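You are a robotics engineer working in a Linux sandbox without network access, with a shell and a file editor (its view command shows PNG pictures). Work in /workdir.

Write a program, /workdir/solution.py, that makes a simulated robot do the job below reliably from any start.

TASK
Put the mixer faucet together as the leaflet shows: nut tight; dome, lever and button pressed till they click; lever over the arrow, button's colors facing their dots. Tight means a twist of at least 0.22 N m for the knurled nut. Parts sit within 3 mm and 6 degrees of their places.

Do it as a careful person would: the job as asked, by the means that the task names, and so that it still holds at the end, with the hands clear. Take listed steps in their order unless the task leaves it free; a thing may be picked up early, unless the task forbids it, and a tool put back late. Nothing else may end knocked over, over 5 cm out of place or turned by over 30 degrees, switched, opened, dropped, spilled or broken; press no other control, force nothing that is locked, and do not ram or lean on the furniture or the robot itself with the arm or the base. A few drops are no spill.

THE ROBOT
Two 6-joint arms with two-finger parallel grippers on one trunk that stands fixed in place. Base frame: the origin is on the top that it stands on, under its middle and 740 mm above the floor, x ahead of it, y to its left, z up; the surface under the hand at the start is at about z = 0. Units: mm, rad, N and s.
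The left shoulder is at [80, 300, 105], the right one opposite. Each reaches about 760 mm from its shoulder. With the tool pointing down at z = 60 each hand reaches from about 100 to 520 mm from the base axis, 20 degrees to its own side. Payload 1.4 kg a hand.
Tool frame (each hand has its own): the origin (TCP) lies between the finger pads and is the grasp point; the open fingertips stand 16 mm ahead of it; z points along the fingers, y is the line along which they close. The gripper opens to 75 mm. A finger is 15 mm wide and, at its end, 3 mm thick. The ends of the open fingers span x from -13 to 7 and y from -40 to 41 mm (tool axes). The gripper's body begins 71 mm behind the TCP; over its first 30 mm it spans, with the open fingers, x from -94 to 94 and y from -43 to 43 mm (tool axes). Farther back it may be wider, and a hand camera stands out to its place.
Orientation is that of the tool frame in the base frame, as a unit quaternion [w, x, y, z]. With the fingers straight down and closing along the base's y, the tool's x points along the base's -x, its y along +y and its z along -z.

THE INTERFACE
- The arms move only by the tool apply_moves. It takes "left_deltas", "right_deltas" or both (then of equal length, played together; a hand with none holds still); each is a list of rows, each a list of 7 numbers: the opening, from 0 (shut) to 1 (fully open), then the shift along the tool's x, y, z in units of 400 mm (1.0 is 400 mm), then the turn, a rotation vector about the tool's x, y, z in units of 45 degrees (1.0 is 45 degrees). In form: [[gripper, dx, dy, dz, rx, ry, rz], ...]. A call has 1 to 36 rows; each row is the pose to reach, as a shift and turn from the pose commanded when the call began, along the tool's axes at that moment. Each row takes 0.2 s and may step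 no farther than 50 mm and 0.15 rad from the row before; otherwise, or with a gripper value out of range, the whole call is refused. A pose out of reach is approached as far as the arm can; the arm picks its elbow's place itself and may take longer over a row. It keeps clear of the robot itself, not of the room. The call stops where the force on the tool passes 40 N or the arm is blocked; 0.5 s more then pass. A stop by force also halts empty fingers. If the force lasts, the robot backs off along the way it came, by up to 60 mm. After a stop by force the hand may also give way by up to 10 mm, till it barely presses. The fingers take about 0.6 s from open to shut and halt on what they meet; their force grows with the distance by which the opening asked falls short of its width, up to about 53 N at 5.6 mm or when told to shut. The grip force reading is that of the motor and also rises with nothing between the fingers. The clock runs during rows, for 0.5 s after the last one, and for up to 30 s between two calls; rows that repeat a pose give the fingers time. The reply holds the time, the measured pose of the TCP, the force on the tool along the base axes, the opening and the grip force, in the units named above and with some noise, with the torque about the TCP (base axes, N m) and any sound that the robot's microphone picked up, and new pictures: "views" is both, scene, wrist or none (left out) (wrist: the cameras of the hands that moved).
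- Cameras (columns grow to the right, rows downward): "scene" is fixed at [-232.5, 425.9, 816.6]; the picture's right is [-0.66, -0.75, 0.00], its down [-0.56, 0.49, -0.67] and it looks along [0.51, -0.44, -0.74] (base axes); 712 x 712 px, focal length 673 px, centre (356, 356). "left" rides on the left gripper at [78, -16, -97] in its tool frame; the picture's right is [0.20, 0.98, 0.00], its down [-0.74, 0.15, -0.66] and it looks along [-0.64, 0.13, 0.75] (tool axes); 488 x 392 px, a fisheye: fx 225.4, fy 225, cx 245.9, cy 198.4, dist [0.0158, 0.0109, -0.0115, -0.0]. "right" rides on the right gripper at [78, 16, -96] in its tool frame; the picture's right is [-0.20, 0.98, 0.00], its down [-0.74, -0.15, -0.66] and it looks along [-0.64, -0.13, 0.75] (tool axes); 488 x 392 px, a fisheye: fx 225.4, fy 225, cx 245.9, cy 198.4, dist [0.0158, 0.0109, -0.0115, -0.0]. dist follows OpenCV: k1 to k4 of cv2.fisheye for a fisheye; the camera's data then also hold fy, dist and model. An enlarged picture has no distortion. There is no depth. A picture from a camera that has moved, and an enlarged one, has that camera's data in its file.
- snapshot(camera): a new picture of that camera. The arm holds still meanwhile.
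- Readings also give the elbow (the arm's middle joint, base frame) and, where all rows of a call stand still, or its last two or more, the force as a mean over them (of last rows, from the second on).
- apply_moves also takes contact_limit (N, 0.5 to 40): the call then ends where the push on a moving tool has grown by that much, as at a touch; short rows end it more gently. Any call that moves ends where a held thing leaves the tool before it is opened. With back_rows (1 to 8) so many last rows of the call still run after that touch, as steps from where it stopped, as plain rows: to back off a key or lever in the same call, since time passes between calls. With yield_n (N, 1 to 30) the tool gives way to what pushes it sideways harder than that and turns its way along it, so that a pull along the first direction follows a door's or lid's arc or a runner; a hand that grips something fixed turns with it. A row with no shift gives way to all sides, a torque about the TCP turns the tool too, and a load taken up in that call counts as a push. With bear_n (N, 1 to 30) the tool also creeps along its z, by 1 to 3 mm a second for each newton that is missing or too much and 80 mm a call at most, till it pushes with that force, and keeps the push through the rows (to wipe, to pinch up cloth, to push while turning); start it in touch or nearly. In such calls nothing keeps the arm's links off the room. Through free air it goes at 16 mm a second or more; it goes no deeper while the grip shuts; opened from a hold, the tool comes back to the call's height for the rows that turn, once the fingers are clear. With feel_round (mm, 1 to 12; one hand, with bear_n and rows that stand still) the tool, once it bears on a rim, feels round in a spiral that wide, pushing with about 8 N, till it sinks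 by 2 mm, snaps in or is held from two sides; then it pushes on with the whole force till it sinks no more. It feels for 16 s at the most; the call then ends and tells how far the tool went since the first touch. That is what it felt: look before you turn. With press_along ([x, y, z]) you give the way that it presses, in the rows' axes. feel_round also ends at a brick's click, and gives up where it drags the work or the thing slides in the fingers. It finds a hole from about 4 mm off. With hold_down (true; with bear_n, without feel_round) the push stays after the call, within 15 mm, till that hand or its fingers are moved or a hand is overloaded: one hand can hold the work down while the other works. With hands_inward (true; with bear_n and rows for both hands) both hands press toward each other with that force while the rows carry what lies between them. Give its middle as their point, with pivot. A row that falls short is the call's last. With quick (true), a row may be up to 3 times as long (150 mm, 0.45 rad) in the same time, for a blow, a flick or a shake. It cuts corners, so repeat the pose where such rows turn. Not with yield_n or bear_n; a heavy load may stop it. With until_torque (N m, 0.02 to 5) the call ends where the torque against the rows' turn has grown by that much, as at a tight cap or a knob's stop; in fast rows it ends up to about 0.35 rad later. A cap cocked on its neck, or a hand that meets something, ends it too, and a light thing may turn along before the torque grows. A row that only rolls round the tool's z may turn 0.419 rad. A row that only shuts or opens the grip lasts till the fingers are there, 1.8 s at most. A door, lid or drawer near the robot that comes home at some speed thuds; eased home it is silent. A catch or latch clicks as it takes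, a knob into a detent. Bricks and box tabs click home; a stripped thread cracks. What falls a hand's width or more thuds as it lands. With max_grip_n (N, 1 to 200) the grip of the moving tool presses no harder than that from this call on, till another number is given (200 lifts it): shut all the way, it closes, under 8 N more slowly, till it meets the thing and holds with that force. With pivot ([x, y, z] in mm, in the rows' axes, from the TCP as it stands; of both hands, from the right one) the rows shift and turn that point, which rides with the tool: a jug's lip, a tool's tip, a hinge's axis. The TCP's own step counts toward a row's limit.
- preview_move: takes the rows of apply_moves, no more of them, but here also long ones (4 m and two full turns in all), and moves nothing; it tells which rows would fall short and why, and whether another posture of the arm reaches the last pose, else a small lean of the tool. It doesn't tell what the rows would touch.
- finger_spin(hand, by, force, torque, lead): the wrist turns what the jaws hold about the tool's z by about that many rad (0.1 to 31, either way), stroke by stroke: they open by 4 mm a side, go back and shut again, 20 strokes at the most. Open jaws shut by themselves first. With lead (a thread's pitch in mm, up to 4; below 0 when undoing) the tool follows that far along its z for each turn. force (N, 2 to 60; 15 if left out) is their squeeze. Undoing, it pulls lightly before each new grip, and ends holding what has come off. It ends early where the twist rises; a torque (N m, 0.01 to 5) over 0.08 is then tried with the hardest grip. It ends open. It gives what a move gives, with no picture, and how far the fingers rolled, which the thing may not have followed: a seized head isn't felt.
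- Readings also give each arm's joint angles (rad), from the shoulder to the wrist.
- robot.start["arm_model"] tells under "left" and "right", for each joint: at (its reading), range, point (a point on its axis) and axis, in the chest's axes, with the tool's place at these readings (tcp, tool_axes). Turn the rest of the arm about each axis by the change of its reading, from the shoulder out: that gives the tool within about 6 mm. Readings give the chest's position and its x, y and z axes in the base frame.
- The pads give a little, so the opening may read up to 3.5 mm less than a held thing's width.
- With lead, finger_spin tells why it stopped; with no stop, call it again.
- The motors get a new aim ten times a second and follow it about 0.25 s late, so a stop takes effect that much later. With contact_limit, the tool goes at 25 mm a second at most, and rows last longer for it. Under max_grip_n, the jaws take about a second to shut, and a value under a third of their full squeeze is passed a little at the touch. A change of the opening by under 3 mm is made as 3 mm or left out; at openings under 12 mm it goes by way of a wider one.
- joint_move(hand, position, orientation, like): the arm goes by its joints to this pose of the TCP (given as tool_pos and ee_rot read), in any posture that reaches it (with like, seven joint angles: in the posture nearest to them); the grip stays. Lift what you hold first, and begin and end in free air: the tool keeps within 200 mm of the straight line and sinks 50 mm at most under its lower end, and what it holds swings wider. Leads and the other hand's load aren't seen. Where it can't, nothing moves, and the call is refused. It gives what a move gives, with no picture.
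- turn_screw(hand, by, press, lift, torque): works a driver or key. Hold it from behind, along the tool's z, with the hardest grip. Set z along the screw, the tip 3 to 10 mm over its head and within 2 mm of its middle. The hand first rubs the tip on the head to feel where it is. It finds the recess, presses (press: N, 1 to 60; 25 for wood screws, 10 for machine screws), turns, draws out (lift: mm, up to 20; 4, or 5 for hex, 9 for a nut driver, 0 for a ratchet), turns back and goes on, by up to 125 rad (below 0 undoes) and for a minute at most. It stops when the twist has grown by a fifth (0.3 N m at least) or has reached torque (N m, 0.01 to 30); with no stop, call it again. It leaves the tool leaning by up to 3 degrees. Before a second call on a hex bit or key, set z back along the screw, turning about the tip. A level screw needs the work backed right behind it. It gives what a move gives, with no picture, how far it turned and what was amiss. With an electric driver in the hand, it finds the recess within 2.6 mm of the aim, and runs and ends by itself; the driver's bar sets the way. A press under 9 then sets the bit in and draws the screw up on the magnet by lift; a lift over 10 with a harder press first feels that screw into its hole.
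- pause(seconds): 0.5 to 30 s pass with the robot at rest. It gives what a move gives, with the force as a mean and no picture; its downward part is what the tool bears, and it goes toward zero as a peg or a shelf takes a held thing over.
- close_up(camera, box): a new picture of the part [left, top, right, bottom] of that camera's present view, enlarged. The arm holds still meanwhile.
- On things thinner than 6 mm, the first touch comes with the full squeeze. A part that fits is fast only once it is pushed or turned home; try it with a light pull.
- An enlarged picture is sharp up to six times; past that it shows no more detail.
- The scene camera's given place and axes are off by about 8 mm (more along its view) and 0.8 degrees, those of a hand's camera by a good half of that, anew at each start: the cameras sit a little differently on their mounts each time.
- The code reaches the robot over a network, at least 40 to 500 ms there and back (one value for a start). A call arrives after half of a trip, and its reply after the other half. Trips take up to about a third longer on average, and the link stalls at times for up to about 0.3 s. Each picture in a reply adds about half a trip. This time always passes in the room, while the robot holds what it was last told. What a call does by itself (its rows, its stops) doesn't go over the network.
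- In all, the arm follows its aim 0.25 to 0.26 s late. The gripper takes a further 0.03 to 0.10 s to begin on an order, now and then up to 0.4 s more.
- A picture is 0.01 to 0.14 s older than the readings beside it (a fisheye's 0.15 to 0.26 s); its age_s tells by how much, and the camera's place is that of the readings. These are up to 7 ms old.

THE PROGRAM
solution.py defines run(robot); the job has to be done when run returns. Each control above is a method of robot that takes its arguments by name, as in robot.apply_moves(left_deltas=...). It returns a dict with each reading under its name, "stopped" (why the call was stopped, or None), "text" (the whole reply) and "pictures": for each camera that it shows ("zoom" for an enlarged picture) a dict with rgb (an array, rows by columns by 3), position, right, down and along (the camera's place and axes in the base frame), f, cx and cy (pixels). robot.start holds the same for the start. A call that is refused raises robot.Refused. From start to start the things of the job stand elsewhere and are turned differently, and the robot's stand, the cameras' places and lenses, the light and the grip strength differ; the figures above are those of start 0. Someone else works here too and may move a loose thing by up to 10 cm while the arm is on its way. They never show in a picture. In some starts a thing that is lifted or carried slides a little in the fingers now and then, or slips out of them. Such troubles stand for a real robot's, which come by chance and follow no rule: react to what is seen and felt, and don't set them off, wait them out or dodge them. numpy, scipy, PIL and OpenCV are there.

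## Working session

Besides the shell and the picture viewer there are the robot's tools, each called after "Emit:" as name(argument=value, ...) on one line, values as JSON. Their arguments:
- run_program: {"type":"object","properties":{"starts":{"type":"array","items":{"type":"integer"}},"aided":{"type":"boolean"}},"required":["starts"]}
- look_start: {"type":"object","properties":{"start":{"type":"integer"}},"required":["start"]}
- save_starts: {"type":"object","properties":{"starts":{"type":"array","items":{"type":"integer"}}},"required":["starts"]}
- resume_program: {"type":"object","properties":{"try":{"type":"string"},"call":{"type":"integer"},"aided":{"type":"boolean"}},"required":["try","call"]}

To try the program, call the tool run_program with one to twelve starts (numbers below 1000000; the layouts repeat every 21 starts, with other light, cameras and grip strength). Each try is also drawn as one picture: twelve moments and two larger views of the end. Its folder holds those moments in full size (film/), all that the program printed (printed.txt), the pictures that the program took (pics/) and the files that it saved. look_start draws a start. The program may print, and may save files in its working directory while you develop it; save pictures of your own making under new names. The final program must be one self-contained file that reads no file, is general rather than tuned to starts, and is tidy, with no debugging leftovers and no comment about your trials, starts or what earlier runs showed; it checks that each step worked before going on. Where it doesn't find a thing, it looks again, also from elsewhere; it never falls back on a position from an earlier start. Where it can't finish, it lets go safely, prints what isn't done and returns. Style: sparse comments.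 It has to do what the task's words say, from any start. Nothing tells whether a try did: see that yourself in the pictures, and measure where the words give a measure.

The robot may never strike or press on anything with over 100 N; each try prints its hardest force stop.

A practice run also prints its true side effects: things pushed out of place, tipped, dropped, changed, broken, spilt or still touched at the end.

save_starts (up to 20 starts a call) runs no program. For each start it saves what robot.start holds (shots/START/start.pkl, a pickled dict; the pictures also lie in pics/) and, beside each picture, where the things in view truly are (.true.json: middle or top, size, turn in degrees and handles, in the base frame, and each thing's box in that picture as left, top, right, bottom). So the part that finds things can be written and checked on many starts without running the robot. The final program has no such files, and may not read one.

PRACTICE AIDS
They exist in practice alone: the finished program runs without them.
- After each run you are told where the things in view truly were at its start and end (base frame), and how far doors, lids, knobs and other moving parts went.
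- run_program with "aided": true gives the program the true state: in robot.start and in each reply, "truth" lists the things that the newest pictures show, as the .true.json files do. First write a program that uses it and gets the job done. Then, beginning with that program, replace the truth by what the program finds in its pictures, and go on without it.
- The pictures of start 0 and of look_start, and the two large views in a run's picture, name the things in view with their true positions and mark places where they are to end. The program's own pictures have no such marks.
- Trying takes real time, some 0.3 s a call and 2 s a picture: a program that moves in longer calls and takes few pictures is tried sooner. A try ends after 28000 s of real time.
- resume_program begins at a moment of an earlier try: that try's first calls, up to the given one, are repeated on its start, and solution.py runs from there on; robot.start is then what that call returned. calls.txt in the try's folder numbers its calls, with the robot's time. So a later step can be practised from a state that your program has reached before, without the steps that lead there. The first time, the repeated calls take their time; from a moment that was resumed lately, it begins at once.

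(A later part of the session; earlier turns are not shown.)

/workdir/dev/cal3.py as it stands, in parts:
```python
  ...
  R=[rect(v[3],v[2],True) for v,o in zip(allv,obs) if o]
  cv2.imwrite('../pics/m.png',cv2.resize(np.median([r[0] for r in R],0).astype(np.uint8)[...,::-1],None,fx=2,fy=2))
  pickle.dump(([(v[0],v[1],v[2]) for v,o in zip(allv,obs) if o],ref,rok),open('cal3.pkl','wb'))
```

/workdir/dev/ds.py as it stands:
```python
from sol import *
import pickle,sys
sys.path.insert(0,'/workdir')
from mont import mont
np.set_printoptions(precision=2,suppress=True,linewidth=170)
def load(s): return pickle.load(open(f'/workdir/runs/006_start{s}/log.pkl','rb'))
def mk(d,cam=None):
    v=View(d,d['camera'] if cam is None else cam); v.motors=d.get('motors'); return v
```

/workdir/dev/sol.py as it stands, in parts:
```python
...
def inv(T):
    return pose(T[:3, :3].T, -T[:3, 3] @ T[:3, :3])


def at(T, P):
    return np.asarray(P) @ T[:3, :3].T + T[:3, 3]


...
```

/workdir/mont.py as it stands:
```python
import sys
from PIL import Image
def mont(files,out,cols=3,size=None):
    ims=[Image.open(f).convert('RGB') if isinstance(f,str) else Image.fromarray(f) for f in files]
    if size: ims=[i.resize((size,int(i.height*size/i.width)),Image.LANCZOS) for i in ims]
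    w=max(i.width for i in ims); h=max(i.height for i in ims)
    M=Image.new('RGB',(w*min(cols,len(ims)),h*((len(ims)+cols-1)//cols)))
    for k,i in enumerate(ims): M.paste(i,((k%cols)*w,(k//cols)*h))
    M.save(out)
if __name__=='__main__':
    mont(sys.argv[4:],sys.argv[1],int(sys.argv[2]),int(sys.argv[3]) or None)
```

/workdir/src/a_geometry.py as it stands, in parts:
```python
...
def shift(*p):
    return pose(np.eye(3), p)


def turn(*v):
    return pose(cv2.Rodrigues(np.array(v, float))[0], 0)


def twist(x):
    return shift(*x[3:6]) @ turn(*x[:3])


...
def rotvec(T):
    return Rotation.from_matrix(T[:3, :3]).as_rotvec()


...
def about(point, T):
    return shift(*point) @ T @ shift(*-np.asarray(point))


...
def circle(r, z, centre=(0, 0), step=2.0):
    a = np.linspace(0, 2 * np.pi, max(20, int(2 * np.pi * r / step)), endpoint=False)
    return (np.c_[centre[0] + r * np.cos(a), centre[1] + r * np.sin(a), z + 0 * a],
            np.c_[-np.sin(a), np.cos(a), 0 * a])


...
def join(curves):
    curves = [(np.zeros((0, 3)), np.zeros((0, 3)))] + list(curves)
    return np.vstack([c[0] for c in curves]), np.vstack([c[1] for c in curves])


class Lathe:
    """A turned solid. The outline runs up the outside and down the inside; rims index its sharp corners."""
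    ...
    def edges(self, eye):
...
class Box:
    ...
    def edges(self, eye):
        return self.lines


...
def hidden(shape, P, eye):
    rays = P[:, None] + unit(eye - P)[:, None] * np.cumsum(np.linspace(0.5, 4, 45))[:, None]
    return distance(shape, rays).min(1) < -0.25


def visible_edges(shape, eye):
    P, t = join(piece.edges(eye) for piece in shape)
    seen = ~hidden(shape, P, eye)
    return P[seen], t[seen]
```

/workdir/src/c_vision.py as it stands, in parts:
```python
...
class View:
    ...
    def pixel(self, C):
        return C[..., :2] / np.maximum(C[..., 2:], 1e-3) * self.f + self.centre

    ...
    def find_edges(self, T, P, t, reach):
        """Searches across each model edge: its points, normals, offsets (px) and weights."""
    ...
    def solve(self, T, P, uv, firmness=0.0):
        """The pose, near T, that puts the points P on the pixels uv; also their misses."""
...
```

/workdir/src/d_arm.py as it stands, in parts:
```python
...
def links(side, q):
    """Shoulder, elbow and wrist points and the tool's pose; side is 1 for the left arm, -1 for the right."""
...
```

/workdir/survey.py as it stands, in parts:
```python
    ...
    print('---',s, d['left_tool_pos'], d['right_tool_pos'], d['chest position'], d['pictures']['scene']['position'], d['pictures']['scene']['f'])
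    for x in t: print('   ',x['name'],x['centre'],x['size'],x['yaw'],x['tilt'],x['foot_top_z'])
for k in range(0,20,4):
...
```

Emit:
run_program(starts=[0,4,9], aided=true)

```text
start 0: the program ran to its end; ended at 223 s after 180 calls; force stops 0; side effects: none; picture: runs/007_start0/film.png
truly, at the start (base frame, mm): foot ring middle [277.0, 218.0, 10.0], turned -98.0 degrees; glide ring middle [275.0, 394.0, 15.0], turned -94.0 degrees; glide ring middle [269.0, 307.0, 15.0], turned -94.0 degrees; swivel spout middle [354.0, 316.0, 57.0], turned 176.0 degrees; valve cartridge middle [352.0, -236.0, 42.0], turned -66.0 degrees; knurled nut middle [370.0, -310.0, 18.0], turned -92.0 degrees; dome cover middle [367.0, -398.0, 13.0], turned -92.0 degrees; faucet lever middle [253.0, -414.0, 11.0], turned 70.0 degrees; hot and cold button middle [299.0, -345.0, 11.0], turned -63.0 degrees; parts tray middle [311.0, 304.0, 37.0], turned -94.0 degrees; parts tray middle [328.0, -309.0, 11.0], turned -92.0 degrees; faucet block middle [315.0, -13.0, 61.0], turned -90.0 degrees; leaflet middle [572.0, -23.0, 133.0], turned -80.0 degrees
truly, at the end (base frame, mm): foot ring middle [277.0, 218.0, 10.0], turned -98.0 degrees; glide ring middle [275.0, 394.0, 15.0], turned -94.0 degrees; glide ring middle [269.0, 307.0, 15.0], turned -94.0 degrees; swivel spout middle [354.0, 316.0, 57.0], turned 176.0 degrees; valve cartridge middle [352.0, -236.0, 42.0], turned -66.0 degrees; knurled nut middle [370.0, -310.0, 18.0], turned -92.0 degrees; dome cover middle [367.0, -398.0, 13.0], turned -92.0 degrees; faucet lever middle [253.0, -414.0, 11.0], turned 70.0 degrees; hot and cold button middle [299.0, -345.0, 11.0], turned -63.0 degrees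; parts tray middle [328.0, -309.0, 11.0], turned -92.0 degrees; parts tray middle [311.0, 304.0, 37.0], turned -94.0 degrees; faucet block middle [315.0, -13.0, 61.0], turned -90.0 degrees
no marks
no marks
no marks
no marks
84

start 4: the program ran to its end; ended at 227 s after 180 calls; force stops 0; side effects: none; picture: runs/007_start4/film.png
truly, at the start (base frame, mm): foot ring middle [177.0, 396.0, 6.0], turned 97.0 degrees; glide ring middle [294.0, 435.0, 15.0], turned -92.0 degrees; glide ring middle [292.0, 347.0, 15.0], turned -92.0 degrees; swivel spout middle [376.0, 360.0, 57.0], turned 178.0 degrees; valve cartridge middle [333.0, -116.0, 42.0], turned -146.0 degrees; knurled nut middle [363.0, -198.0, 18.0], turned -87.0 degrees; dome cover middle [368.0, -286.0, 13.0], turned -87.0 degrees; faucet lever middle [235.0, -137.0, 12.0], turned -125.0 degrees; hot and cold button middle [111.0, -180.0, 7.0], turned 58.0 degrees; parts tray middle [334.0, 346.0, 37.0], turned -92.0 degrees; parts tray middle [321.0, -201.0, 11.0], turned -87.0 degrees; leaflet middle [542.0, 150.0, 133.0], turned -90.0 degrees; faucet block middle [315.0, 87.0, 61.0], turned -90.0 degrees
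truly, at the end (base frame, mm): foot ring middle [177.0, 396.0, 6.0], turned 97.0 degrees; glide ring middle [294.0, 435.0, 15.0], turned -92.0 degrees; glide ring middle [292.0, 347.0, 15.0], turned -92.0 degrees; swivel spout middle [376.0, 360.0, 57.0], turned 178.0 degrees; valve cartridge middle [333.0, -116.0, 42.0], turned -146.0 degrees; knurled nut middle [363.0, -198.0, 18.0], turned -87.0 degrees; dome cover middle [368.0, -286.0, 13.0], turned -87.0 degrees; faucet lever middle [235.0, -137.0, 12.0], turned -125.0 degrees; hot and cold button middle [111.0, -180.0, 7.0], turned 58.0 degrees; parts tray middle [334.0, 346.0, 37.0], turned -92.0 degrees; parts tray middle [321.0, -201.0, 11.0], turned -87.0 degrees; faucet block middle [315.0, 87.0, 61.0], turned -90.0 degrees; leaflet middle [542.0, 150.0, 133.0], turned -90.0 degrees
no marks
87

start 9: the program ran to its end; ended at 250 s after 180 calls; force stops 0; side effects: none; picture: runs/007_start9/film.png
truly, at the start (base frame, mm): foot ring middle [225.0, 356.0, 6.0], turned 55.0 degrees; glide ring middle [278.0, 260.0, 15.0], turned -90.0 degrees; glide ring middle [278.0, 172.0, 15.0], turned -90.0 degrees; swivel spout middle [364.0, 84.0, 31.0], turned 1.0 degrees; valve cartridge middle [337.0, -322.0, 42.0], turned -162.0 degrees; knurled nut middle [362.0, -398.0, 18.0], turned -90.0 degrees; dome cover middle [362.0, -486.0, 13.0], turned -90.0 degrees; faucet lever middle [278.0, -451.0, 19.0], turned 0.0 degrees; hot and cold button middle [198.0, -374.0, 7.0], turned -87.0 degrees; parts tray middle [320.0, 172.0, 37.0], turned -90.0 degrees; parts tray middle [320.0, -398.0, 11.0], turned -90.0 degrees; faucet block middle [315.0, -113.0, 61.0], turned -90.0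 degrees
truly, at the end (base frame, mm): foot ring middle [225.0, 356.0, 6.0], turned 55.0 degrees; glide ring middle [278.0, 260.0, 15.0], turned -90.0 degrees; glide ring middle [278.0, 172.0, 15.0], turned -90.0 degrees; swivel spout middle [364.0, 84.0, 31.0], turned 1.0 degrees; valve cartridge middle [337.0, -322.0, 42.0], turned -162.0 degrees; knurled nut middle [362.0, -398.0, 18.0], turned -90.0 degrees; dome cover middle [362.0, -486.0, 13.0], turned -90.0 degrees; faucet lever middle [278.0, -451.0, 19.0], turned 0.0 degrees; hot and cold button middle [198.0, -374.0, 7.0], turned -87.0 degrees; parts tray middle [320.0, -398.0, 11.0], turned -90.0 degrees; parts tray middle [320.0, 172.0, 37.0], turned -90.0 degrees; leaflet middle [550.0, -207.0, 133.0], turned -85.0 degrees; faucet block middle [315.0, -113.0, 61.0], turned -90.0 degrees
no marks
no marks
no marks
85
```

```bash
cd /workdir/dev; cat > cal5.py <<'E'
from ds import *
def frames(s,q):
    P=[];A=[]; rm=lambda v:turn(*v)[:3,:3]
    R=rm([0,0,-s*q[0]]); p=np.array([60,300*s,105.]); P.append(p); A.append([0,0,-s]); p=p+R@[20,0,0]; P.append(p); A.append(R[:,1])
    R=R@rm([0,q[1],0]); p=p+R@[0,0,264]; P.append(p); A.append(R[:,1])
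    R=R@rm([0,q[2]-np.pi/2,0]); p=p+R@[245,0,60]; P.append(p); A.append(R[:,1])
    R=R@rm([0,q[3]-np.pi/2,0]); p=p+R@[0,0,-74]; P.append(p); A.append(s*R[:,0])
    R=R@rm([s*(q[4]-np.pi/2),0,0]); P.append(p); A.append(s*R[:,2])
    return np.array(P),np.array(A)
def grav(s,q):
    P,A=frames(s,q); T=links(s,q)[1]
    ms=[(1,(P[1]+P[2])/2,1.2),(2,(P[2]+P[3])/2,0.9),(3,(P[3]+P[4])/2,0.4),(4,at(T,[-44,0,-140]),0.4),(5,at(T,[-35,0,-85]),0.6)]
    return np.array([sum(np.cross(c-P[j],[0,0,-9.81*m])@A[j] for k,c,m in ms if k>=j)/1000 for j in range(6)])
def get(st,side):
    D=pickle.load(open(f'/workdir/runs/007_start{st}/log.pkl','rb')); S=[d for d in D['S'] if d['side']==side]
    for d in S: d['g']=grav(side,d['q']); d['Tc']=D['B']@inv(d['T'])
    return S
if __name__=='__main__':
  for st in (0,4,9):
    for side in (1,-1):
      S=get(st,side); qm=np.mean([d['q'] for d in S],0)
      for mode in ('','b','bg','bp','bs','bsq','bsqp'):
        def res(x):
            R=[]
            for d in S:
                q=d['q']+x[:6]
                if 'g' in mode: q=q+x[12:18]*d['g']
                if 'p' in mode: q=q+x[18:24]*np.sign(d['qc']-d['q'])
                if 's' in mode: q=q+x[24:30]*(d['q']-qm)
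                if 'q' in mode: q=q+x[36:42]*(d['q']-qm)**2
                T=links(side,q)[1]@d['M']@twist(x[6:12])
                if 'b' in mode: T=about([60,300*side,0],twist(x[30:36]))@T
                E=inv(T)@d['Tc']
                R.append(np.r_[E[:3,3],np.degrees(rotvec(E))*4])
            return np.r_[np.ravel(R),x/sp]
        sp=np.r_[[.05]*6,[.01]*3,[5]*3,[.02]*6,[.01]*6,[.03]*6,[.01,.01,.001],[5]*3,[.03]*6]
        r=least_squares(res,np.zeros(42),x_scale=sp); x=r.x; R=r.fun[:-42].reshape(-1,6)
        print(st,side,mode,'rms',R[:,:3].std(0),R[:,3:].std(0)/4,'off',np.degrees(x[:6]),'mnt',np.degrees(x[6:9]),x[9:12],'base',np.degrees(x[30:33]),x[33:36])
        if len(mode)>1: print('       comp',np.degrees(x[12:18]),'play',np.degrees(x[18:24]),'gain',x[24:30]*100,'quad',x[36:]*100)
E
time python3 cal5.py
```

```text
0 1  rms [1.77 2.05 2.19] [0.39 0.42 0.39] off [ 0.31 -0.14  0.79 -0.82 -0.66 -3.43] mnt [-0.06  0.08  0.11] [ 4.01  1.02 -5.07] base [0. 0. 0.] [0. 0. 0.]
0 1 b rms [0.55 0.5  0.55] [0.17 0.21 0.18] off [-0.48  0.3  -0.6   0.13 -1.54 -3.61] mnt [0.   0.09 0.07] [ 5.41  1.24 -4.73] base [ 0.49 -0.73  0.  ] [-0.77  0.38 -4.65]
0 1 bg rms [0.47 0.46 0.53] [0.1  0.17 0.11] off [-0.45  0.15 -0.96 -0.09 -1.5  -3.59] mnt [0.03 0.06 0.04] [ 5.49  0.51 -3.97] base [ 0.18 -0.97  0.  ] [ 0.19 -0.78 -3.02]
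       comp [0.   0.06 0.15 0.22 0.82 0.92] play [ 0. -0.  0.  0.  0. -0.] gain [ 0. -0.  0.  0.  0.  0.] quad [0. 0. 0. 0. 0. 0.]
0 1 bp rms [0.51 0.47 0.57] [0.16 0.19 0.13] off [-0.52  0.32 -0.57  0.11 -1.51 -3.64] mnt [0.   0.07 0.06] [ 5.35  1.08 -4.57] base [ 0.44 -0.75  0.  ] [-0.83  0.26 -4.4 ]
       comp [ 0. -0. -0. -0. -0. -0.] play [-0.1   0.02 -0.05 -0.07 -0.05 -0.05] gain [-0.  0. -0. -0.  0.  0.] quad [0. 0. 0. 0. 0. 0.]
0 1 bs rms [0.44 0.44 0.56] [0.1  0.16 0.11] off [-0.46  0.45 -0.42  0.17 -1.5  -3.6 ] mnt [-0.02  0.04  0.03] [ 5.48  0.73 -4.2 ] base [ 0.16 -0.99  0.  ] [ 0.19 -0.85 -3.89]
       comp [ 0.  0.  0.  0. -0. -0.] play [ 0.  0. -0. -0.  0.  0.] gain [-0.26  0.65 -0.05 -0.8  -0.8  -0.07] quad [0. 0. 0. 0. 0. 0.]
0 1 bsq rms [0.41 0.4  0.55] [0.09 0.15 0.1 ] off [-0.47  0.48 -0.31  0.07 -1.51 -3.61] mnt [-0.01  0.03  0.02] [ 5.51  0.68 -4.17] base [ 0.19 -0.98  0.  ] [ 0.12 -0.72 -3.3 ]
       comp [ 0.  0.  0. -0.  0.  0.] play [ 0. -0. -0.  0.  0. -0.] gain [-0.22  0.76 -0.06 -0.85 -0.77 -0.08] quad [ 0.09 -0.94  0.38 -0.48  0.08  0.05]
0 1 bsqp rms [0.36 0.34 0.48] [0.09 0.13 0.09] off [-0.5   0.51 -0.32  0.06 -1.51 -3.65] mnt [-0.01  0.03  0.02] [ 5.49  0.52 -4.05] base [ 0.18 -0.98  0.  ] [-0.03 -0.65 -3.16]
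       comp [ 0. -0. -0. -0. -0. -0.] play [-0.1  -0.03 -0.02 -0.03  0.01 -0.04] gain [-0.17  0.86  0.02 -0.69 -0.8  -0.06] quad [ 0.03 -0.9   0.26 -0.26  0.19  0.06]
0 -1  rms [3.8  2.84 2.54] [0.46 0.45 0.46] off [-1.94  0.4   0.87  1.98 -0.85  2.15] mnt [0.47 0.01 0.21] [-2.27  2.72 -5.02] base [0. 0. 0.] [0. 0. 0.]
0 -1 b rms [0.57 0.52 0.58] [0.2  0.22 0.2 ] off [-0.3   0.55  0.25  3.02 -1.26  3.91] mnt [ 0.32 -0.26  0.04] [-1.55  3.46 -6.27] base [-0.2  -1.19 -0.  ] [15.35 -6.   -5.36]
0 -1 bg rms [0.51 0.44 0.51] [0.14 0.16 0.14] off [-0.28  0.31 -0.11  2.68 -1.21  3.9 ] mnt [ 0.34 -0.24  0.06] [-1.66  2.71 -5.56] base [ 0.14 -1.42 -0.  ] [16.22 -4.55 -2.94]
       comp [-0.    0.08  0.2   0.18  0.9   0.51] play [-0.  0.  0.  0. -0.  0.] gain [-0.  0.  0.  0.  0. -0.] quad [0. 0. 0. 0. 0. 0.]
0 -1 bp rms [0.56 0.46 0.46] [0.18 0.2  0.18] off [-0.3   0.59  0.23  3.   -1.3   3.91] mnt [ 0.33 -0.25  0.04] [-1.52  3.34 -6.24] base [-0.21 -1.23 -0.  ] [15.47 -6.27 -5.26]
       comp [-0.  0.  0. -0. -0. -0.] play [-0.11  0.04 -0.01 -0.05 -0.02 -0.07] gain [-0.  0.  0. -0.  0. -0.] quad [0. 0. 0. 0. 0. 0.]
0 -1 bs rms [0.5  0.5  0.47] [0.14 0.15 0.14] off [-0.28  0.62  0.67  2.9  -1.2   3.89] mnt [ 0.29 -0.23  0.06] [-1.63  2.84 -5.64] base [ 0.16 -1.42 -0.  ] [16.17 -4.53 -3.65]
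       comp [-0.  0. -0. -0. -0. -0.] play [-0. -0. -0. -0. -0.  0.] gain [-0.2   0.9   0.1  -0.7  -0.88 -0.07] quad [0. 0. 0. 0. 0. 0.]
0 -1 bsq rms [0.46 0.47 0.48] [0.13 0.14 0.11] off [-0.3   0.67  0.76  2.78 -1.25  3.93] mnt [ 0.31 -0.25  0.05] [-1.6   2.83 -5.68] base [ 0.13 -1.39 -0.  ] [15.99 -4.71 -3.14]
       comp [ 0.  0. -0. -0. -0. -0.] play [ 0.  0.  0. -0. -0.  0.] gain [-0.19  1.07  0.13 -0.7  -0.78 -0.09] quad [ 0.09 -1.18  0.52 -0.51  0.33 -0.07]
0 -1 bsqp rms [0.41 0.4  0.43] [0.12 0.13 0.1 ] off [-0.3   0.68  0.71  2.8  -1.23  3.92] mnt [ 0.32 -0.23  0.06] [-1.55  2.75 -5.66] base [ 0.11 -1.39 -0.  ] [16.06 -4.91 -3.21]
       comp [ 0.  0. -0.  0.  0.  0.] play [-0.1  -0.01 -0.01 -0.    0.   -0.05] gain [-0.06  1.1   0.18 -0.66 -0.77 -0.06] quad [ 0.1  -1.2   0.55 -0.53  0.23 -0.05]
4 1  rms [2.63 2.37 1.66] [0.42 0.36 0.51] off [-0.66  0.97 -0.11  2.07  2.05  3.42] mnt [-0.73 -0.2  -0.36] [-0.32  0.52  8.38] base [0. 0. 0.] [0. 0. 0.]
4 1 b rms [0.42 0.55 0.56] [0.15 0.21 0.21] off [0.06 0.76 0.62 2.5  1.38 4.49] mnt [-0.65 -0.07 -0.3 ] [-0.32  4.63  3.65] base [ 0.16 -1.51 -0.  ] [15.24  0.59 -4.87]
4 1 bg rms [0.44 0.55 0.56] [0.1  0.17 0.13] off [0.09 0.62 0.24 2.3  1.41 4.51] mnt [-0.63 -0.06 -0.3 ] [-0.31  4.07  4.2 ] base [-0.06 -1.75 -0.  ] [16.21 -0.32 -3.17]
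       comp [0.   0.07 0.16 0.12 0.8  0.12] play [ 0. -0.  0. -0.  0.  0.] gain [-0. -0. -0. -0.  0. -0.] quad [0. 0. 0. 0. 0. 0.]
4 1 bp rms [0.38 0.43 0.42] [0.16 0.18 0.2 ] off [0.1  0.78 0.59 2.54 1.38 4.52] mnt [-0.68 -0.08 -0.31] [-0.39  4.85  3.72] base [ 0.14 -1.52 -0.  ] [15.36  0.55 -5.18]
       comp [-0. -0. -0.  0.  0. -0.] play [-0.13 -0.03 -0.05 -0.05 -0.04 -0.06] gain [-0. -0. -0.  0.  0.  0.] quad [0. 0. 0. 0. 0. 0.]
4 1 bs rms [0.38 0.51 0.51] [0.1  0.15 0.13] off [0.1  0.81 0.89 2.53 1.39 4.52] mnt [-0.68 -0.07 -0.31] [-0.34  4.3   4.03] base [-0.11 -1.8  -0.  ] [16.69 -0.65 -4.05]
       comp [-0. -0. -0. -0. -0. -0.] play [ 0. -0. -0.  0. -0.  0.] gain [-0.14  0.58 -0.46 -1.12 -0.87 -0.04] quad [0. 0. 0. 0. 0. 0.]
4 1 bsq rms [0.37 0.48 0.48] [0.08 0.14 0.11] off [0.11 0.85 0.93 2.48 1.33 4.51] mnt [-0.68 -0.08 -0.31] [-0.36  4.36  4.02] base [-0.08 -1.79 -0.  ] [16.59 -0.53 -3.84]
       comp [ 0. -0.  0.  0.  0. -0.] play [-0.  0.  0.  0. -0. -0.] gain [-0.14  0.75 -0.39 -1.08 -0.83 -0.04] quad [-0.15 -1.08  0.49 -0.27  0.46  0.01]
4 1 bsqp rms [0.34 0.4  0.38] [0.09 0.11 0.09] off [0.13 0.85 0.9  2.52 1.33 4.53] mnt [-0.7  -0.08 -0.31] [-0.41  4.54  4.15] base [-0.09 -1.79 -0.  ] [16.58 -0.52 -4.09]
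       comp [-0. -0.  0.  0. -0.  0.] play [-0.13 -0.04 -0.02 -0.02 -0.03 -0.06] gain [-0.08  0.78 -0.35 -1.05 -0.79  0.03] quad [-0.05 -0.97  0.46 -0.22  0.45 -0.01]
4 -1  rms [2.07 2.53 2.28] [0.37 0.43 0.43] off [ 0.2  -0.58  2.12 -2.31 -2.19 -0.36] mnt [0.21 0.06 0.07] [-1.16  0.15 -2.43] base [0. 0. 0.] [0. 0. 0.]
4 -1 b rms [0.54 0.51 0.56] [0.09 0.15 0.14] off [-0.72  0.17  0.07 -1.32 -3.27 -0.55] mnt [0.32 0.05 0.09] [-2.05 -1.73 -0.58] base [-0.67 -0.81 -0.  ] [-2.4  -4.65 -3.09]
4 -1 bg rms [0.55 0.43 0.62] [0.09 0.13 0.11] off [-0.7   0.02  0.45 -1.58 -3.23 -0.54] mnt [0.32 0.07 0.11] [-2.12 -2.15 -0.16] base [-0.48 -0.91 -0.  ] [-2.02 -3.93 -1.89]
       comp [ 0.    0.03 -0.01  0.2   0.4   0.57] play [ 0.  0.  0. -0. -0. -0.] gain [-0. -0.  0.  0. -0. -0.] quad [0. 0. 0. 0. 0. 0.]
4 -1 bp rms [0.49 0.43 0.44] [0.08 0.14 0.13] off [-0.78  0.19  0.07 -1.35 -3.28 -0.57] mnt [0.33 0.06 0.09] [-2.08 -1.73 -0.76] base [-0.67 -0.81 -0.  ] [-2.51 -4.66 -3.09]
       comp [-0.  0.  0. -0.  0.  0.] play [-0.1  -0.02 -0.03 -0.02 -0.   -0.04] gain [-0. -0.  0.  0.  0.  0.] quad [0. 0. 0. 0. 0. 0.]
4 -1 bs rms [0.46 0.43 0.54] [0.09 0.12 0.1 ] off [-0.7   0.25  0.29 -1.28 -3.22 -0.55] mnt [0.28 0.08 0.11] [-1.99 -1.57 -0.54] base [-0.35 -0.96 -0.  ] [-1.64 -3.02 -3.36]
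       comp [-0.  0.  0. -0. -0.  0.] play [-0.  0. -0.  0.  0.  0.] gain [-0.3   0.02 -0.63 -0.75 -0.62 -0.01] quad [0. 0. 0. 0. 0. 0.]
4 -1 bsq rms [0.46 0.43 0.53] [0.09 0.12 0.1 ] off [-0.72  0.26  0.29 -1.3  -3.24 -0.52] mnt [0.28 0.09 0.12] [-1.97 -1.62 -0.53] base [-0.36 -0.96 -0.  ] [-1.68 -3.11 -3.22]
       comp [-0. -0.  0. -0. -0.  0.] play [-0. -0. -0. -0. -0. -0.] gain [-0.29  0.02 -0.59 -0.77 -0.61 -0.01] quad [ 0.07 -0.14  0.22 -0.21  0.15 -0.05]
4 -1 bsqp rms [0.4  0.33 0.39] [0.08 0.09 0.09] off [-0.79  0.29  0.32 -1.34 -3.24 -0.55] mnt [0.31 0.09 0.12] [-2.01 -1.81 -0.6 ] base [-0.32 -0.98 -0.  ] [-1.73 -2.99 -2.96]
       comp [-0. -0.  0.  0. -0. -0.] play [-0.11 -0.02 -0.02 -0.01  0.01 -0.03] gain [-0.22  0.1  -0.52 -0.76 -0.71 -0.06] quad [ 0.11 -0.12  0.29 -0.29  0.04 -0.05]
9 1  rms [1.68 1.69 1.22] [0.23 0.21 0.17] off [-0.78  0.57  0.28  1.89  0.33  1.87] mnt [ 0.15 -0.57 -0.48] [-3.27 -1.32  2.77] base [0. 0. 0.] [0. 0. 0.]
9 1 b rms [0.7  0.52 0.59] [0.1  0.15 0.12] off [-0.14  0.36  0.02  2.16 -0.26  2.8 ] mnt [ 0.14 -0.43 -0.42] [-2.88 -0.79  2.58] base [ 0.59 -0.77  0.  ] [ 8.44  4.45 -1.89]
9 1 bg rms [0.52 0.45 0.47] [0.07 0.11 0.1 ] off [-0.11  0.25 -0.19  2.01 -0.23  2.81] mnt [ 0.13 -0.44 -0.43] [-2.86 -1.44  3.2 ] base [ 0.19 -0.96  0.  ] [ 9.3   2.97 -1.1 ]
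       comp [0.   0.05 0.1  0.26 0.76 0.36] play [-0. -0. -0. -0. -0.  0.] gain [-0.  0.  0. -0.  0. -0.] quad [0. 0. 0. 0. 0. 0.]
9 1 bp rms [0.68 0.48 0.52] [0.1  0.13 0.09] off [-0.14  0.42  0.03  2.16 -0.26  2.79] mnt [ 0.13 -0.44 -0.42] [-2.91 -0.52  2.3 ] base [ 0.54 -0.78  0.  ] [ 8.44  4.23 -2.15]
       comp [-0. -0. -0. -0.  0. -0.] play [-0.1   0.01  0.01 -0.01 -0.03 -0.03] gain [ 0.  0. -0. -0.  0. -0.] quad [0. 0. 0. 0. 0. 0.]
9 1 bs rms [0.45 0.42 0.46] [0.09 0.13 0.09] off [-0.11  0.63  0.05  2.25 -0.25  2.81] mnt [ 0.11 -0.44 -0.43] [-2.87 -1.4   3.13] base [ 0.24 -0.95  0.  ] [ 9.1   3.59 -1.42]
       comp [ 0.  0. -0. -0. -0.  0.] play [ 0. -0.  0. -0.  0. -0.] gain [-0.21  0.77  0.51 -0.1  -0.63 -0.03] quad [0. 0. 0. 0. 0. 0.]
9 1 bsq rms [0.44 0.41 0.44] [0.1  0.13 0.09] off [-0.11  0.63  0.07  2.24 -0.24  2.8 ] mnt [ 0.1  -0.43 -0.42] [-2.86 -1.4   3.12] base [ 0.24 -0.95  0.  ] [ 9.09  3.54 -1.43]
       comp [ 0. -0.  0.  0. -0. -0.] play [-0. -0. -0. -0. -0.  0.] gain [-0.21  0.79  0.49 -0.01 -0.64 -0.04] quad [ 0.07 -0.08 -0.17  0.43 -0.05  0.  ]
9 1 bsqp rms [0.37 0.35 0.29] [0.08 0.1  0.07] off [-0.14  0.62  0.12  2.21 -0.24  2.78] mnt [ 0.11 -0.44 -0.42] [-2.89 -1.32  2.92] base [ 0.22 -0.94  0.  ] [ 9.08  3.29 -1.45]
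       comp [ 0. -0. -0. -0.  0. -0.] play [-0.12 -0.03 -0.03 -0.01 -0.01 -0.02] gain [ 0.05  0.89  0.54 -0.01 -0.63 -0.07] quad [ 0.23 -0.15 -0.16  0.41  0.05  0.01]
9 -1  rms [2.77 2.81 2.59] [0.39 0.31 0.41] off [ 0.33 -1.31  2.27 -2.87 -1.66 -1.6 ] mnt [-0.15 -0.4  -0.43] [ -0.3    3.28 -11.29] base [0. 0. 0.] [0. 0. 0.]
9 -1 b rms [0.64 0.58 0.47] [0.22 0.18 0.23] off [-0.42  0.21 -1.   -1.25 -2.33 -1.86] mnt [-0.04 -0.29 -0.3 ] [-1.79 -2.39 -5.64] base [-0.52 -0.42 -0.  ] [-7.32 -4.68 -3.75]
9 -1 bg rms [0.51 0.53 0.47] [0.14 0.15 0.14] off [-0.42 -0.15 -1.3  -1.7  -2.29 -1.86] mnt [-0.03 -0.27 -0.28] [-1.79 -2.92 -5.08] base [-0.33 -0.64 -0.  ] [-6.44 -3.79 -0.81]
       comp [0.   0.11 0.22 0.16 0.68 0.62] play [ 0. -0. -0. -0.  0.  0.] gain [-0.  0. -0.  0.  0.  0.] quad [0. 0. 0. 0. 0. 0.]
9 -1 bp rms [0.62 0.56 0.49] [0.21 0.18 0.22] off [-0.36  0.21 -1.04 -1.21 -2.29 -1.84] mnt [-0.03 -0.28 -0.29] [-1.76 -2.39 -5.68] base [-0.51 -0.41 -0.  ] [-7.29 -4.67 -3.88]
       comp [-0. -0.  0.  0.  0. -0.] play [-0.07 -0.   -0.   -0.05 -0.04 -0.04] gain [-0. -0. -0. -0. -0. -0.] quad [0. 0. 0. 0. 0. 0.]
9 -1 bs rms [0.42 0.53 0.51] [0.15 0.15 0.15] off [-0.42  0.13 -0.39 -1.54 -2.29 -1.87] mnt [-0.06 -0.27 -0.28] [-1.84 -2.99 -4.99] base [-0.32 -0.62 -0.  ] [-6.77 -3.89 -1.1 ]
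       comp [ 0. -0. -0.  0.  0.  0.] play [ 0.  0.  0. -0.  0.  0.] gain [-0.18  1.47  0.46 -0.49 -0.65 -0.01] quad [0. 0. 0. 0. 0. 0.]
9 -1 bsq rms [0.38 0.45 0.5 ] [0.13 0.14 0.14] off [-0.4   0.19 -0.37 -1.6  -2.32 -1.84] mnt [-0.05 -0.28 -0.29] [-1.81 -2.99 -4.97] base [-0.34 -0.59 -0.  ] [-6.9  -4.01 -0.92]
       comp [ 0. -0.  0.  0. -0.  0.] play [-0.  0.  0.  0.  0.  0.] gain [-0.16  1.66  0.57 -0.32 -0.58 -0.01] quad [-0.04 -1.54  0.52  0.67  0.29 -0.04]
9 -1 bsqp rms [0.37 0.45 0.47] [0.11 0.12 0.13] off [-0.35  0.19 -0.36 -1.61 -2.27 -1.83] mnt [-0.04 -0.27 -0.28] [-1.8  -2.93 -5.05] base [-0.31 -0.57 -0.  ] [-6.88 -3.94 -0.94]
       comp [ 0.  0.  0. -0.  0.  0.] play [-0.07 -0.06 -0.01 -0.03 -0.03 -0.06] gain [-0.18  1.77  0.6  -0.1  -0.6   0.03] quad [ 0.04 -1.46  0.58  0.86  0.27 -0.04]
real	1m57.381s
user	2m15.431s
sys	0m0.335s
```

```bash
cd /workdir/dev; cat exp2.py fr.py; python3 fr.py | head -90
```

```text
from base import *
def run(robot):
    D=Dev(robot); h='right'
    D.jmove('left',pose(tool(0.5,rad(25)),[300,400,230]))
    T=pose(tool(0.5,rad(25)),[300,-100,190]); D.jmove(h,T,hold=2)
    q0=ik(h,T[:3,3],T[:3,:3])
    def show(tag,q):
        Tr=D.T(h); print(tag,np.degrees(D.q(h)-q0),Tr[:3,3]-T[:3,3],D.last[h+'_ft_force'],round(D.last['time_s'],1))
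    show('at',q0)
    for a in list(np.arange(0,1.3,.2))+list(np.arange(1.1,-1.3,-.2)):
        q=q0+rad(a); D.rows(h,[fk(h,q)]); show('%.1f'%a,q)
    D.last=robot.pause(seconds=3); show('pause',q)
    rng=np.random.default_rng(1)
    for k in range(3):
      for amps in ([1.2,-1,.8,-.65,.5,-.35,.2,0],[1.2,1.2,-.9,-.9,.6,.6,-.4,-.4,.2,.2,0],[1.5,-1.3,1.1,-.9,.8,-.7,.6,-.5,.4,-.3,0]):
        D.rows(h,[fk(h,q0+rad(3)*rng.choice([-1,1],6)*.5)]*2)
        D.rows(h,[fk(h,q0)]+[fk(h,q0+rad(a)*np.array([.6,1,-1,1,1,1])) for a in amps]); show('dither%d'%len(amps),q0)
    print(D.last['text'])
from cal2 import *
for run in ('004_start0','004_start18'):
  L=pickle.load(open(f'../runs/{run}/log.pkl','rb'))['log'][1:]
  for h in ('left','right'):
    l_=[l for l in L if l['h']==h]
    qc=np.array([ik(h,l['cmd'][h][:3,3],l['cmd'][h][:3,:3]) for l in l_]); q=np.array([ik(h,rd(l['reading'],h)[:3,3],rd(l['reading'],h)[:3,:3]) for l in l_])
    d=np.degrees(np.diff(qc,axis=0)); e=np.degrees(q-qc)[1:]
    print(run,h)
    for j in range(6):
        print('  j',j,'up %.2f+-%.2f'%(e[d[:,j]>1.5,j].mean(),e[d[:,j]>1.5,j].std()),'down %.2f+-%.2f'%(e[d[:,j]<-1.5,j].mean(),e[d[:,j]<-1.5,j].std()))
print(np.c_[d,e][:12])
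004_start0 left
  j 0 up -0.41+-0.21 down 0.23+-0.18
  j 1 up -0.39+-0.23 down 0.71+-0.09
  j 2 up -0.72+-0.29 down 0.37+-0.39
  j 3 up -0.41+-0.32 down 0.57+-0.23
  j 4 up -0.59+-0.16 down 0.48+-0.24
  j 5 up -0.44+-0.24 down 0.41+-0.24
004_start0 right
  j 0 up -0.23+-0.20 down 0.33+-0.20
  j 1 up -0.66+-0.20 down 0.17+-0.30
  j 2 up -0.27+-0.29 down 0.80+-0.36
  j 3 up -0.48+-0.25 down 0.45+-0.26
  j 4 up -0.50+-0.18 down 0.51+-0.24
  j 5 up -0.39+-0.21 down 0.38+-0.27
004_start18 left
  j 0 up -0.33+-0.21 down 0.27+-0.18
  j 1 up -0.59+-0.29 down 0.69+-0.28
  j 2 up -0.60+-0.23 down 0.91+-0.40
  j 3 up -0.65+-0.27 down 0.43+-0.24
  j 4 up -0.52+-0.23 down 0.53+-0.21
  j 5 up -0.50+-0.27 down 0.42+-0.20
004_start18 right
  j 0 up -0.08+-0.28 down 0.33+-0.22
  j 1 up -0.55+-0.25 down 0.16+-0.15
  j 2 up -0.28+-0.22 down 0.94+-0.24
  j 3 up -0.54+-0.12 down 0.29+-0.35
  j 4 up -0.39+-0.27 down 0.47+-0.21
  j 5 up -0.28+-0.26 down 0.51+-0.26
[[-19.69   2.46   4.73  -3.97 -11.94 -24.12   0.24  -0.84  -0.26   0.27   0.48   0.6 ]
 [ 28.65  -5.78   6.03  -8.45  13.99  41.97  -0.04   0.25  -0.82   0.94  -0.35  -0.33]
 [-47.46 -11.13   2.56   9.86 -19.99 -24.56   0.42  -0.05  -0.2   -0.55   0.57   0.47]
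 [ -4.69  19.85 -10.67  17.71 -17.58 -52.18   0.58  -0.52   0.54  -0.39   0.73   0.76]
 [ 46.8  -13.54   9.59 -12.79  28.36  80.34   0.2    0.15   0.22  -0.07  -0.42  -0.15]
 [ 26.84   5.9   -8.83  13.5   26.18  54.33  -0.11  -0.43   0.93  -0.6   -0.52  -0.4 ]
 [-37.71  11.1  -17.25  -1.76 -21.7  -36.71   0.36  -0.55   1.02  -0.09   0.49   0.45]
 [ 45.89 -15.27  28.01  -8.14  33.82  27.01  -0.66   0.16  -0.26   0.05  -0.95  -0.86]
 [-67.06  -8.57   4.04   3.62 -55.81 -91.66   0.23   0.27  -0.33  -0.56   0.33   0.59]
 [ 44.17   4.71  -0.69 -25.5   -1.5   10.71  -0.16  -0.03   0.22   0.5    0.12  -0.37]
 [ -9.62   0.71 -12.67  13.05  15.52  17.32   0.47  -0.37   1.16  -0.76  -0.15  -0.04]
 [  6.58   7.47   4.24  13.45  27.82  57.09  -0.37  -0.51  -0.27  -0.55  -0.58  -0.72]]
```

```bash
cd /workdir/dev; cat > cal6.py <<'E'
from cal5 import *
# shared compliance, stand shared between arms?
SS={(st,s):get(st,s) for st in (0,4,9) for s in (1,-1)}
for (st,side),S in SS.items():
    G=np.array([d['g'] for d in S]); print(st,side,G.mean(0),G.std(0))
comp=np.radians([0,.06,.14,.2,.75,.5]); play=np.radians([-.1,-.02,-.02,-.02,-.02,-.04])
out={}
for (st,side),S in SS.items():
  for sub in (slice(None),slice(0,None,4),slice(1,None,6)):
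    def res(x,S):
        R=[]
        for d in S:
            q=d['q']+x[:6]+(comp+x[18:24])*d['g']
            T=about([60,300*side,0],twist(x[12:18]))@links(side,q)[1]@d['M']@twist(x[6:12])
            E=inv(T)@d['Tc']
            R.append(np.r_[E[:3,3],np.degrees(rotvec(E))*4])
        return np.r_[np.ravel(R),.5*x/sp]
    sp=np.r_[[.015]*3,[.04]*3,[.007]*3,[4]*3,[.02,.02,.02],[10]*3,np.radians([.01,.04,.08,.1,.2,.1])]
    r=least_squares(res,np.zeros(24),x_scale=sp,args=(S[sub],)); x=r.x; R=res(x,S)[:-24].reshape(-1,6)
    print(st,side,len(S[sub]),'rms',np.sqrt((R[:,:3]**2).mean(0)),R[:,3:].std(0)/4,'off',np.degrees(x[:6]),'mnt',np.degrees(x[6:9]),x[9:12],'base',np.degrees(x[12:15]),x[15:18],np.degrees(x[18:]+comp))
    if sub.step is None: out[st,side]=(x,comp,S[0]['M'])
pickle.dump(out,open('cal6.pkl','wb'))
E
python3 cal6.py
```

```text
0 1 [ 0.    3.19  4.83  0.57  0.01 -0.  ] [0.   2.58 0.36 0.31 0.23 0.02]
0 -1 [ 0.    3.03  4.8   0.57  0.01 -0.  ] [0.   2.66 0.31 0.26 0.23 0.02]
4 1 [ 0.    2.05  4.8   0.6  -0.03  0.  ] [0.   2.3  0.27 0.23 0.22 0.02]
4 -1 [ 0.    4.25  4.88  0.6  -0.01 -0.  ] [0.   2.65 0.31 0.25 0.22 0.02]
9 1 [ 0.    4.97  4.87  0.59  0.02 -0.01] [0.   2.66 0.34 0.24 0.23 0.02]
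9 -1 [ 0.    1.81  4.77  0.56 -0.02  0.  ] [0.   2.14 0.28 0.29 0.21 0.02]
0 1 40 rms [0.47 0.46 0.53] [0.1  0.17 0.11] off [-0.16  0.15 -0.93 -0.08 -1.51 -3.58] mnt [0.03 0.06 0.04] [ 5.51  0.55 -4.  ] base [ 0.18 -0.99  0.29] [ 0.31 -0.81 -3.11] [-0.    0.06  0.15  0.22  0.84  0.53]
0 1 10 rms [0.57 0.61 0.73] [0.1  0.17 0.12] off [-0.18  0.08 -1.21  0.07 -1.49 -3.58] mnt [0.07 0.12 0.1 ] [ 5.43 -0.17 -3.63] base [ 0.24 -0.9   0.32] [ 0.03 -0.26 -3.22] [0.   0.08 0.14 0.22 0.68 0.51]
0 1 7 rms [0.53 0.49 0.65] [0.13 0.18 0.11] off [-0.15  0.18 -0.36 -0.35 -1.5  -3.61] mnt [0.02 0.03 0.03] [ 5.4   0.37 -4.11] base [ 0.21 -0.94  0.26] [ 0.03 -0.5  -1.81] [-0.    0.04  0.09  0.2   0.83  0.51]
0 -1 44 rms [0.51 0.43 0.51] [0.14 0.16 0.14] off [-0.1   0.32 -0.07  2.7  -1.23  3.97] mnt [ 0.34 -0.21  0.02] [-1.76  2.75 -5.58] base [ 0.15 -1.46 -0.17] [16.51 -4.56 -3.07] [0.   0.08 0.19 0.19 0.93 0.52]
0 -1 11 rms [0.69 0.61 0.59] [0.14 0.17 0.14] off [-0.1   0.36  0.61  2.18 -1.2   3.96] mnt [ 0.37 -0.23  0.01] [-1.96  2.18 -4.82] base [ 0.12 -1.37 -0.17] [15.19 -5.58 -0.16] [0.   0.07 0.14 0.2  0.81 0.51]
0 -1 8 rms [0.58 0.63 0.73] [0.15 0.16 0.15] off [-0.06  0.18 -0.33  2.69 -1.1   3.96] mnt [ 0.32 -0.13  0.1 ] [-1.83  3.26 -6.11] base [ 0.27 -1.48 -0.1 ] [16.65 -3.47 -3.37] [0.   0.1  0.27 0.14 1.12 0.5 ]
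4 1 43 rms [0.44 0.57 0.57] [0.1  0.16 0.13] off [0.04 0.65 0.21 2.33 1.39 4.57] mnt [-0.63 -0.09 -0.27] [-0.22  4.04  4.23] base [-0.08 -1.83 -0.06] [16.63 -0.36 -3.25] [0.   0.07 0.16 0.15 0.91 0.5 ]
4 1 11 rms [0.5  0.64 0.6 ] [0.1  0.16 0.14] off [0.04 0.58 0.18 2.22 1.29 4.62] mnt [-0.67 -0.06 -0.25] [0.   4.34 4.38] base [ 0.05 -1.86 -0.07] [16.81  0.19 -2.96] [0.   0.08 0.19 0.22 0.75 0.5 ]
4 1 7 rms [0.47 0.74 0.62] [0.12 0.18 0.14] off [0.02 0.4  0.46 2.24 1.31 4.52] mnt [-0.56 -0.11 -0.28] [-0.44  4.57  3.6 ] base [-0.02 -1.81 -0.04] [17.04 -0.45 -3.96] [-0.    0.08  0.14  0.17  0.64  0.51]
4 -1 44 rms [0.56 0.45 0.62] [0.09 0.13 0.11] off [-0.25  0.06  0.23 -1.53 -3.24 -0.52] mnt [0.32 0.07 0.1 ] [-2.15 -2.28 -0.03] base [-0.44 -0.94 -0.45] [-1.9  -3.9  -1.91] [-0.    0.04  0.03  0.19  0.51  0.52]
4 -1 11 rms [0.66 0.44 0.74] [0.09 0.13 0.11] off [-0.23  0.07 -0.28 -1.31 -3.23 -0.49] mnt [0.31 0.08 0.11] [-2.27 -2.79  1.  ] base [-0.4  -0.95 -0.42] [-1.95 -3.97 -2.02] [0.   0.04 0.09 0.19 0.58 0.51]
4 -1 8 rms [0.62 0.55 0.88] [0.11 0.13 0.1 ] off [-0.23 -0.05 -0.24 -1.3  -3.36 -0.52] mnt [0.34 0.05 0.08] [-2.26 -1.59 -0.7 ] base [-0.43 -1.05 -0.41] [-0.88 -2.9  -4.02] [0.   0.04 0.09 0.25 0.71 0.51]
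9 1 41 rms [0.52 0.44 0.46] [0.08 0.11 0.1 ] off [-0.04  0.26 -0.26  2.04 -0.25  2.84] mnt [ 0.13 -0.44 -0.42] [-2.83 -1.45  3.23] base [ 0.18 -1.    0.06] [ 9.57  2.94 -1.18] [-0.    0.05  0.11  0.24  0.81  0.51]
9 1 11 rms [0.56 0.55 0.53] [0.08 0.12 0.1 ] off [-0.04  0.34 -0.25  2.01 -0.27  2.79] mnt [ 0.1  -0.45 -0.43] [-2.97 -1.05  3.39] base [ 0.21 -0.98  0.08] [ 9.01  3.38 -1.19] [-0.    0.05  0.11  0.2   0.83  0.49]
9 1 7 rms [0.79 0.63 0.67] [0.09 0.12 0.11] off [-0.08  0.26 -0.26  1.71 -0.15  2.67] mnt [ 0.18 -0.44 -0.4 ] [-3.22 -2.01  3.37] base [ 0.19 -0.77  0.14] [7.9  3.27 0.77] [0.   0.06 0.14 0.21 0.72 0.5 ]
9 -1 44 rms [0.5  0.53 0.47] [0.14 0.15 0.14] off [-0.15 -0.15 -1.11 -1.74 -2.3  -1.86] mnt [-0.03 -0.27 -0.27] [-1.79 -2.95 -5.06] base [-0.33 -0.65 -0.27] [-6.42 -3.83 -0.65] [-0.    0.11  0.19  0.19  0.71  0.52]
9 -1 11 rms [0.55 0.6  0.63] [0.14 0.16 0.15] off [-0.17 -0.33  0.16 -2.19 -2.3  -1.89] mnt [-0.05 -0.26 -0.26] [-1.9  -2.75 -5.7 ] base [-0.36 -0.62 -0.31] [-6.61 -3.64  1.21] [0.   0.15 0.05 0.18 0.67 0.51]
9 -1 8 rms [0.72 0.47 0.76] [0.18 0.16 0.19] off [-0.15 -0.04 -0.45 -2.07 -2.29 -1.84] mnt [-0.02 -0.27 -0.27] [-1.81 -2.42 -5.37] base [-0.31 -0.62 -0.27] [-6.31 -3.28  0.2 ] [-0.    0.06  0.13  0.25  0.67  0.51]
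```

```bash
cd /workdir/dev; cat > geo.py <<'E'
from cal5 import *
CAL=pickle.load(open('/workdir/dev/cal6.pkl','rb'))
def cam(st,side,q):
    x,comp,M=CAL[st,side]
    return about([60,300*side,0],twist(x[12:18]))@links(side,q+x[:6]+(comp+x[18:24])*grav(side,q))[1]@M@twist(x[6:12])
DS={s:load(s) for s in (4,9)}
def views(st,name,k=0):
    D=DS[st]; O=[o for o in D['out'] if o[0]==name and o[1]!='scene'][5*k:5*k+5]
    t=[t for t in D['truth'] if t['name']==name][k]
    return [mk(o[2],cam(st,1 if o[1]=='left' else -1,o[2]['motors'])) for o in O],t
def overlay(v,shape,T,z=2):
    im=cv2.resize(v.rgb,None,fx=z,fy=z,interpolation=cv2.INTER_CUBIC)
    P,t=visible_edges(shape,inv(T)[:3,3])
    for u in v.pixel(at(T,P)):
        if abs(u).max()<3000: cv2.circle(im,tuple(np.round((u+.5)*z-.5).astype(int).tolist()),1,(0,255,0),-1)
    return im
def bundle(make,x0,groups,reaches=(25,16,10,6,4,3,2,2),free=None,prior=0.5,turns=(.005,.005,.2)):
    """groups: list of [views, W]; returns x, per view T"""
    x=np.array(x0,float); n=len(x); V=[(v,gi) for gi,g in enumerate(groups) for v in g[0]]; dv=np.zeros((len(V),6))
    N=n+6*len(groups)+6*len(V)
    for it,reach in enumerate(reaches):
        sh=make(x); alt=[make(x+np.eye(n)[k]*1e-3) for k in range(n)]; Js=[];rs=[];ws=[]
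        for i,(v,gi) in enumerate(V):
            W=groups[gi][1]; T=inv(v.camera)@W@twist(dv[i]); eye=inv(T)[:3,3]
            P,t=join(p.edges(eye) for p in sh); vis=~hidden(sh,P,eye)
            C,nm,off,w=v.find_edges(T,P,t,reach); u=v.pixel(C); J=np.zeros((len(P),N))
            for k in range(n):
                P2=join(p.edges(eye) for p in alt[k])[0]
                if P2.shape==P.shape: J[:,k]=((v.pixel(at(T,P2))-u)*nm).sum(1)/1e-3
            g=(np.c_[nm,-(nm*C[:,:2]).sum(1)/C[:,2]]*v.f/C[:,2:])@T[:3,:3]; K=np.c_[np.cross(P,g),g]
            J[:,n+6*gi:n+6*gi+6]=K; J[:,n+6*len(groups)+6*i:][:,:6]=K
            Js.append(J);rs.append(off);ws.append(w*vis*.1)
        J,r,w=np.vstack(Js),np.concatenate(rs),np.concatenate(ws); d=np.zeros(N)
        pr=np.r_[np.ones(n)/(.01 if it<3 else 1)**2,np.tile(1/np.r_[turns,20,20,20]**2,len(groups)),np.tile(1/np.r_[[.003]*3,[.7]*3]**2,len(V))]
        cur=np.r_[np.zeros(N-dv.size),dv.ravel()]
        for sc in (reach,reach/2,reach/3):
            Wt=w/(1+((r-J@d)/sc)**2)**2; d=np.linalg.solve((J.T*Wt)@J+np.diag(pr),(J.T*Wt)@r-pr*cur)
        x+=d[:n]; dv+=d[N-dv.size:].reshape(-1,6)
        for gi,g in enumerate(groups): g[1]=g[1]@twist(d[n+6*gi:n+6*gi+6])
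    print('x',x,'med',np.median(abs(r-J@d)[w>0]))
    for g in groups: print('  pose',g[1][:3,3],np.degrees(rotvec(g[1])))
    return x,[(v,inv(v.camera)@groups[gi][1]@twist(dv[i])) for i,(v,gi) in enumerate(V)]
def grp(st,name,k=0,yaw=0):
    V,t=views(st,name,k); print(t); return [V,shift(*t['centre'][:2],t['foot_top_z'][0])@turn(0,0,rad(t['yaw']+yaw))]
def show(make,x,VT,out='../pics/m.png',cols=3,size=650):
    mont([overlay(v,make(x),T) for v,T in VT],out,cols,size)
E
cat > g1.py <<'E'
from geo import *
mk1=lambda x:[Lathe([(x[0],0),(x[0],x[1]),(x[2],x[1]),(x[2],0)],[0,1,2,3])]
G=[grp(4,'glide ring',0),grp(4,'glide ring',1),grp(9,'glide ring',0),grp(9,'glide ring',1)]
x,VT=bundle(mk1,[25,4,21.7],G,reaches=(60,40,25,16,10,6,4,3,2,2)); show(mk1,x,VT[:6])
E
python3 g1.py
```

```text
{'name': 'glide ring', 'centre': [294.0, 435.0, 15.0], 'size': [50.0, 50.0, 4.0], 'yaw': -92.0, 'tilt': 0, 'foot_top_z': [13.0, 17.0]}
{'name': 'glide ring', 'centre': [292.0, 347.0, 15.0], 'size': [50.0, 50.0, 4.0], 'yaw': -92.0, 'tilt': 0, 'foot_top_z': [13.0, 17.0]}
{'name': 'glide ring', 'centre': [278.0, 260.0, 15.0], 'size': [50.0, 50.0, 4.0], 'yaw': -90.0, 'tilt': 0, 'foot_top_z': [13.0, 17.0]}
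{'name': 'glide ring', 'centre': [278.0, 172.0, 15.0], 'size': [50.0, 50.0, 4.0], 'yaw': -90.0, 'tilt': 0, 'foot_top_z': [13.0, 17.0]}
x [25.99  0.   21.77] med 0.3100485803714606
  pose [294.45 434.03  16.26] [  0.35  -0.11 -92.  ]
  pose [291.8  346.33  16.  ] [  0.2    0.01 -91.99]
  pose [277.13 260.9   18.48] [  0.07  -0.04 -90.  ]
  pose [277.49 172.98  18.19] [  0.14   0.17 -89.99]
```

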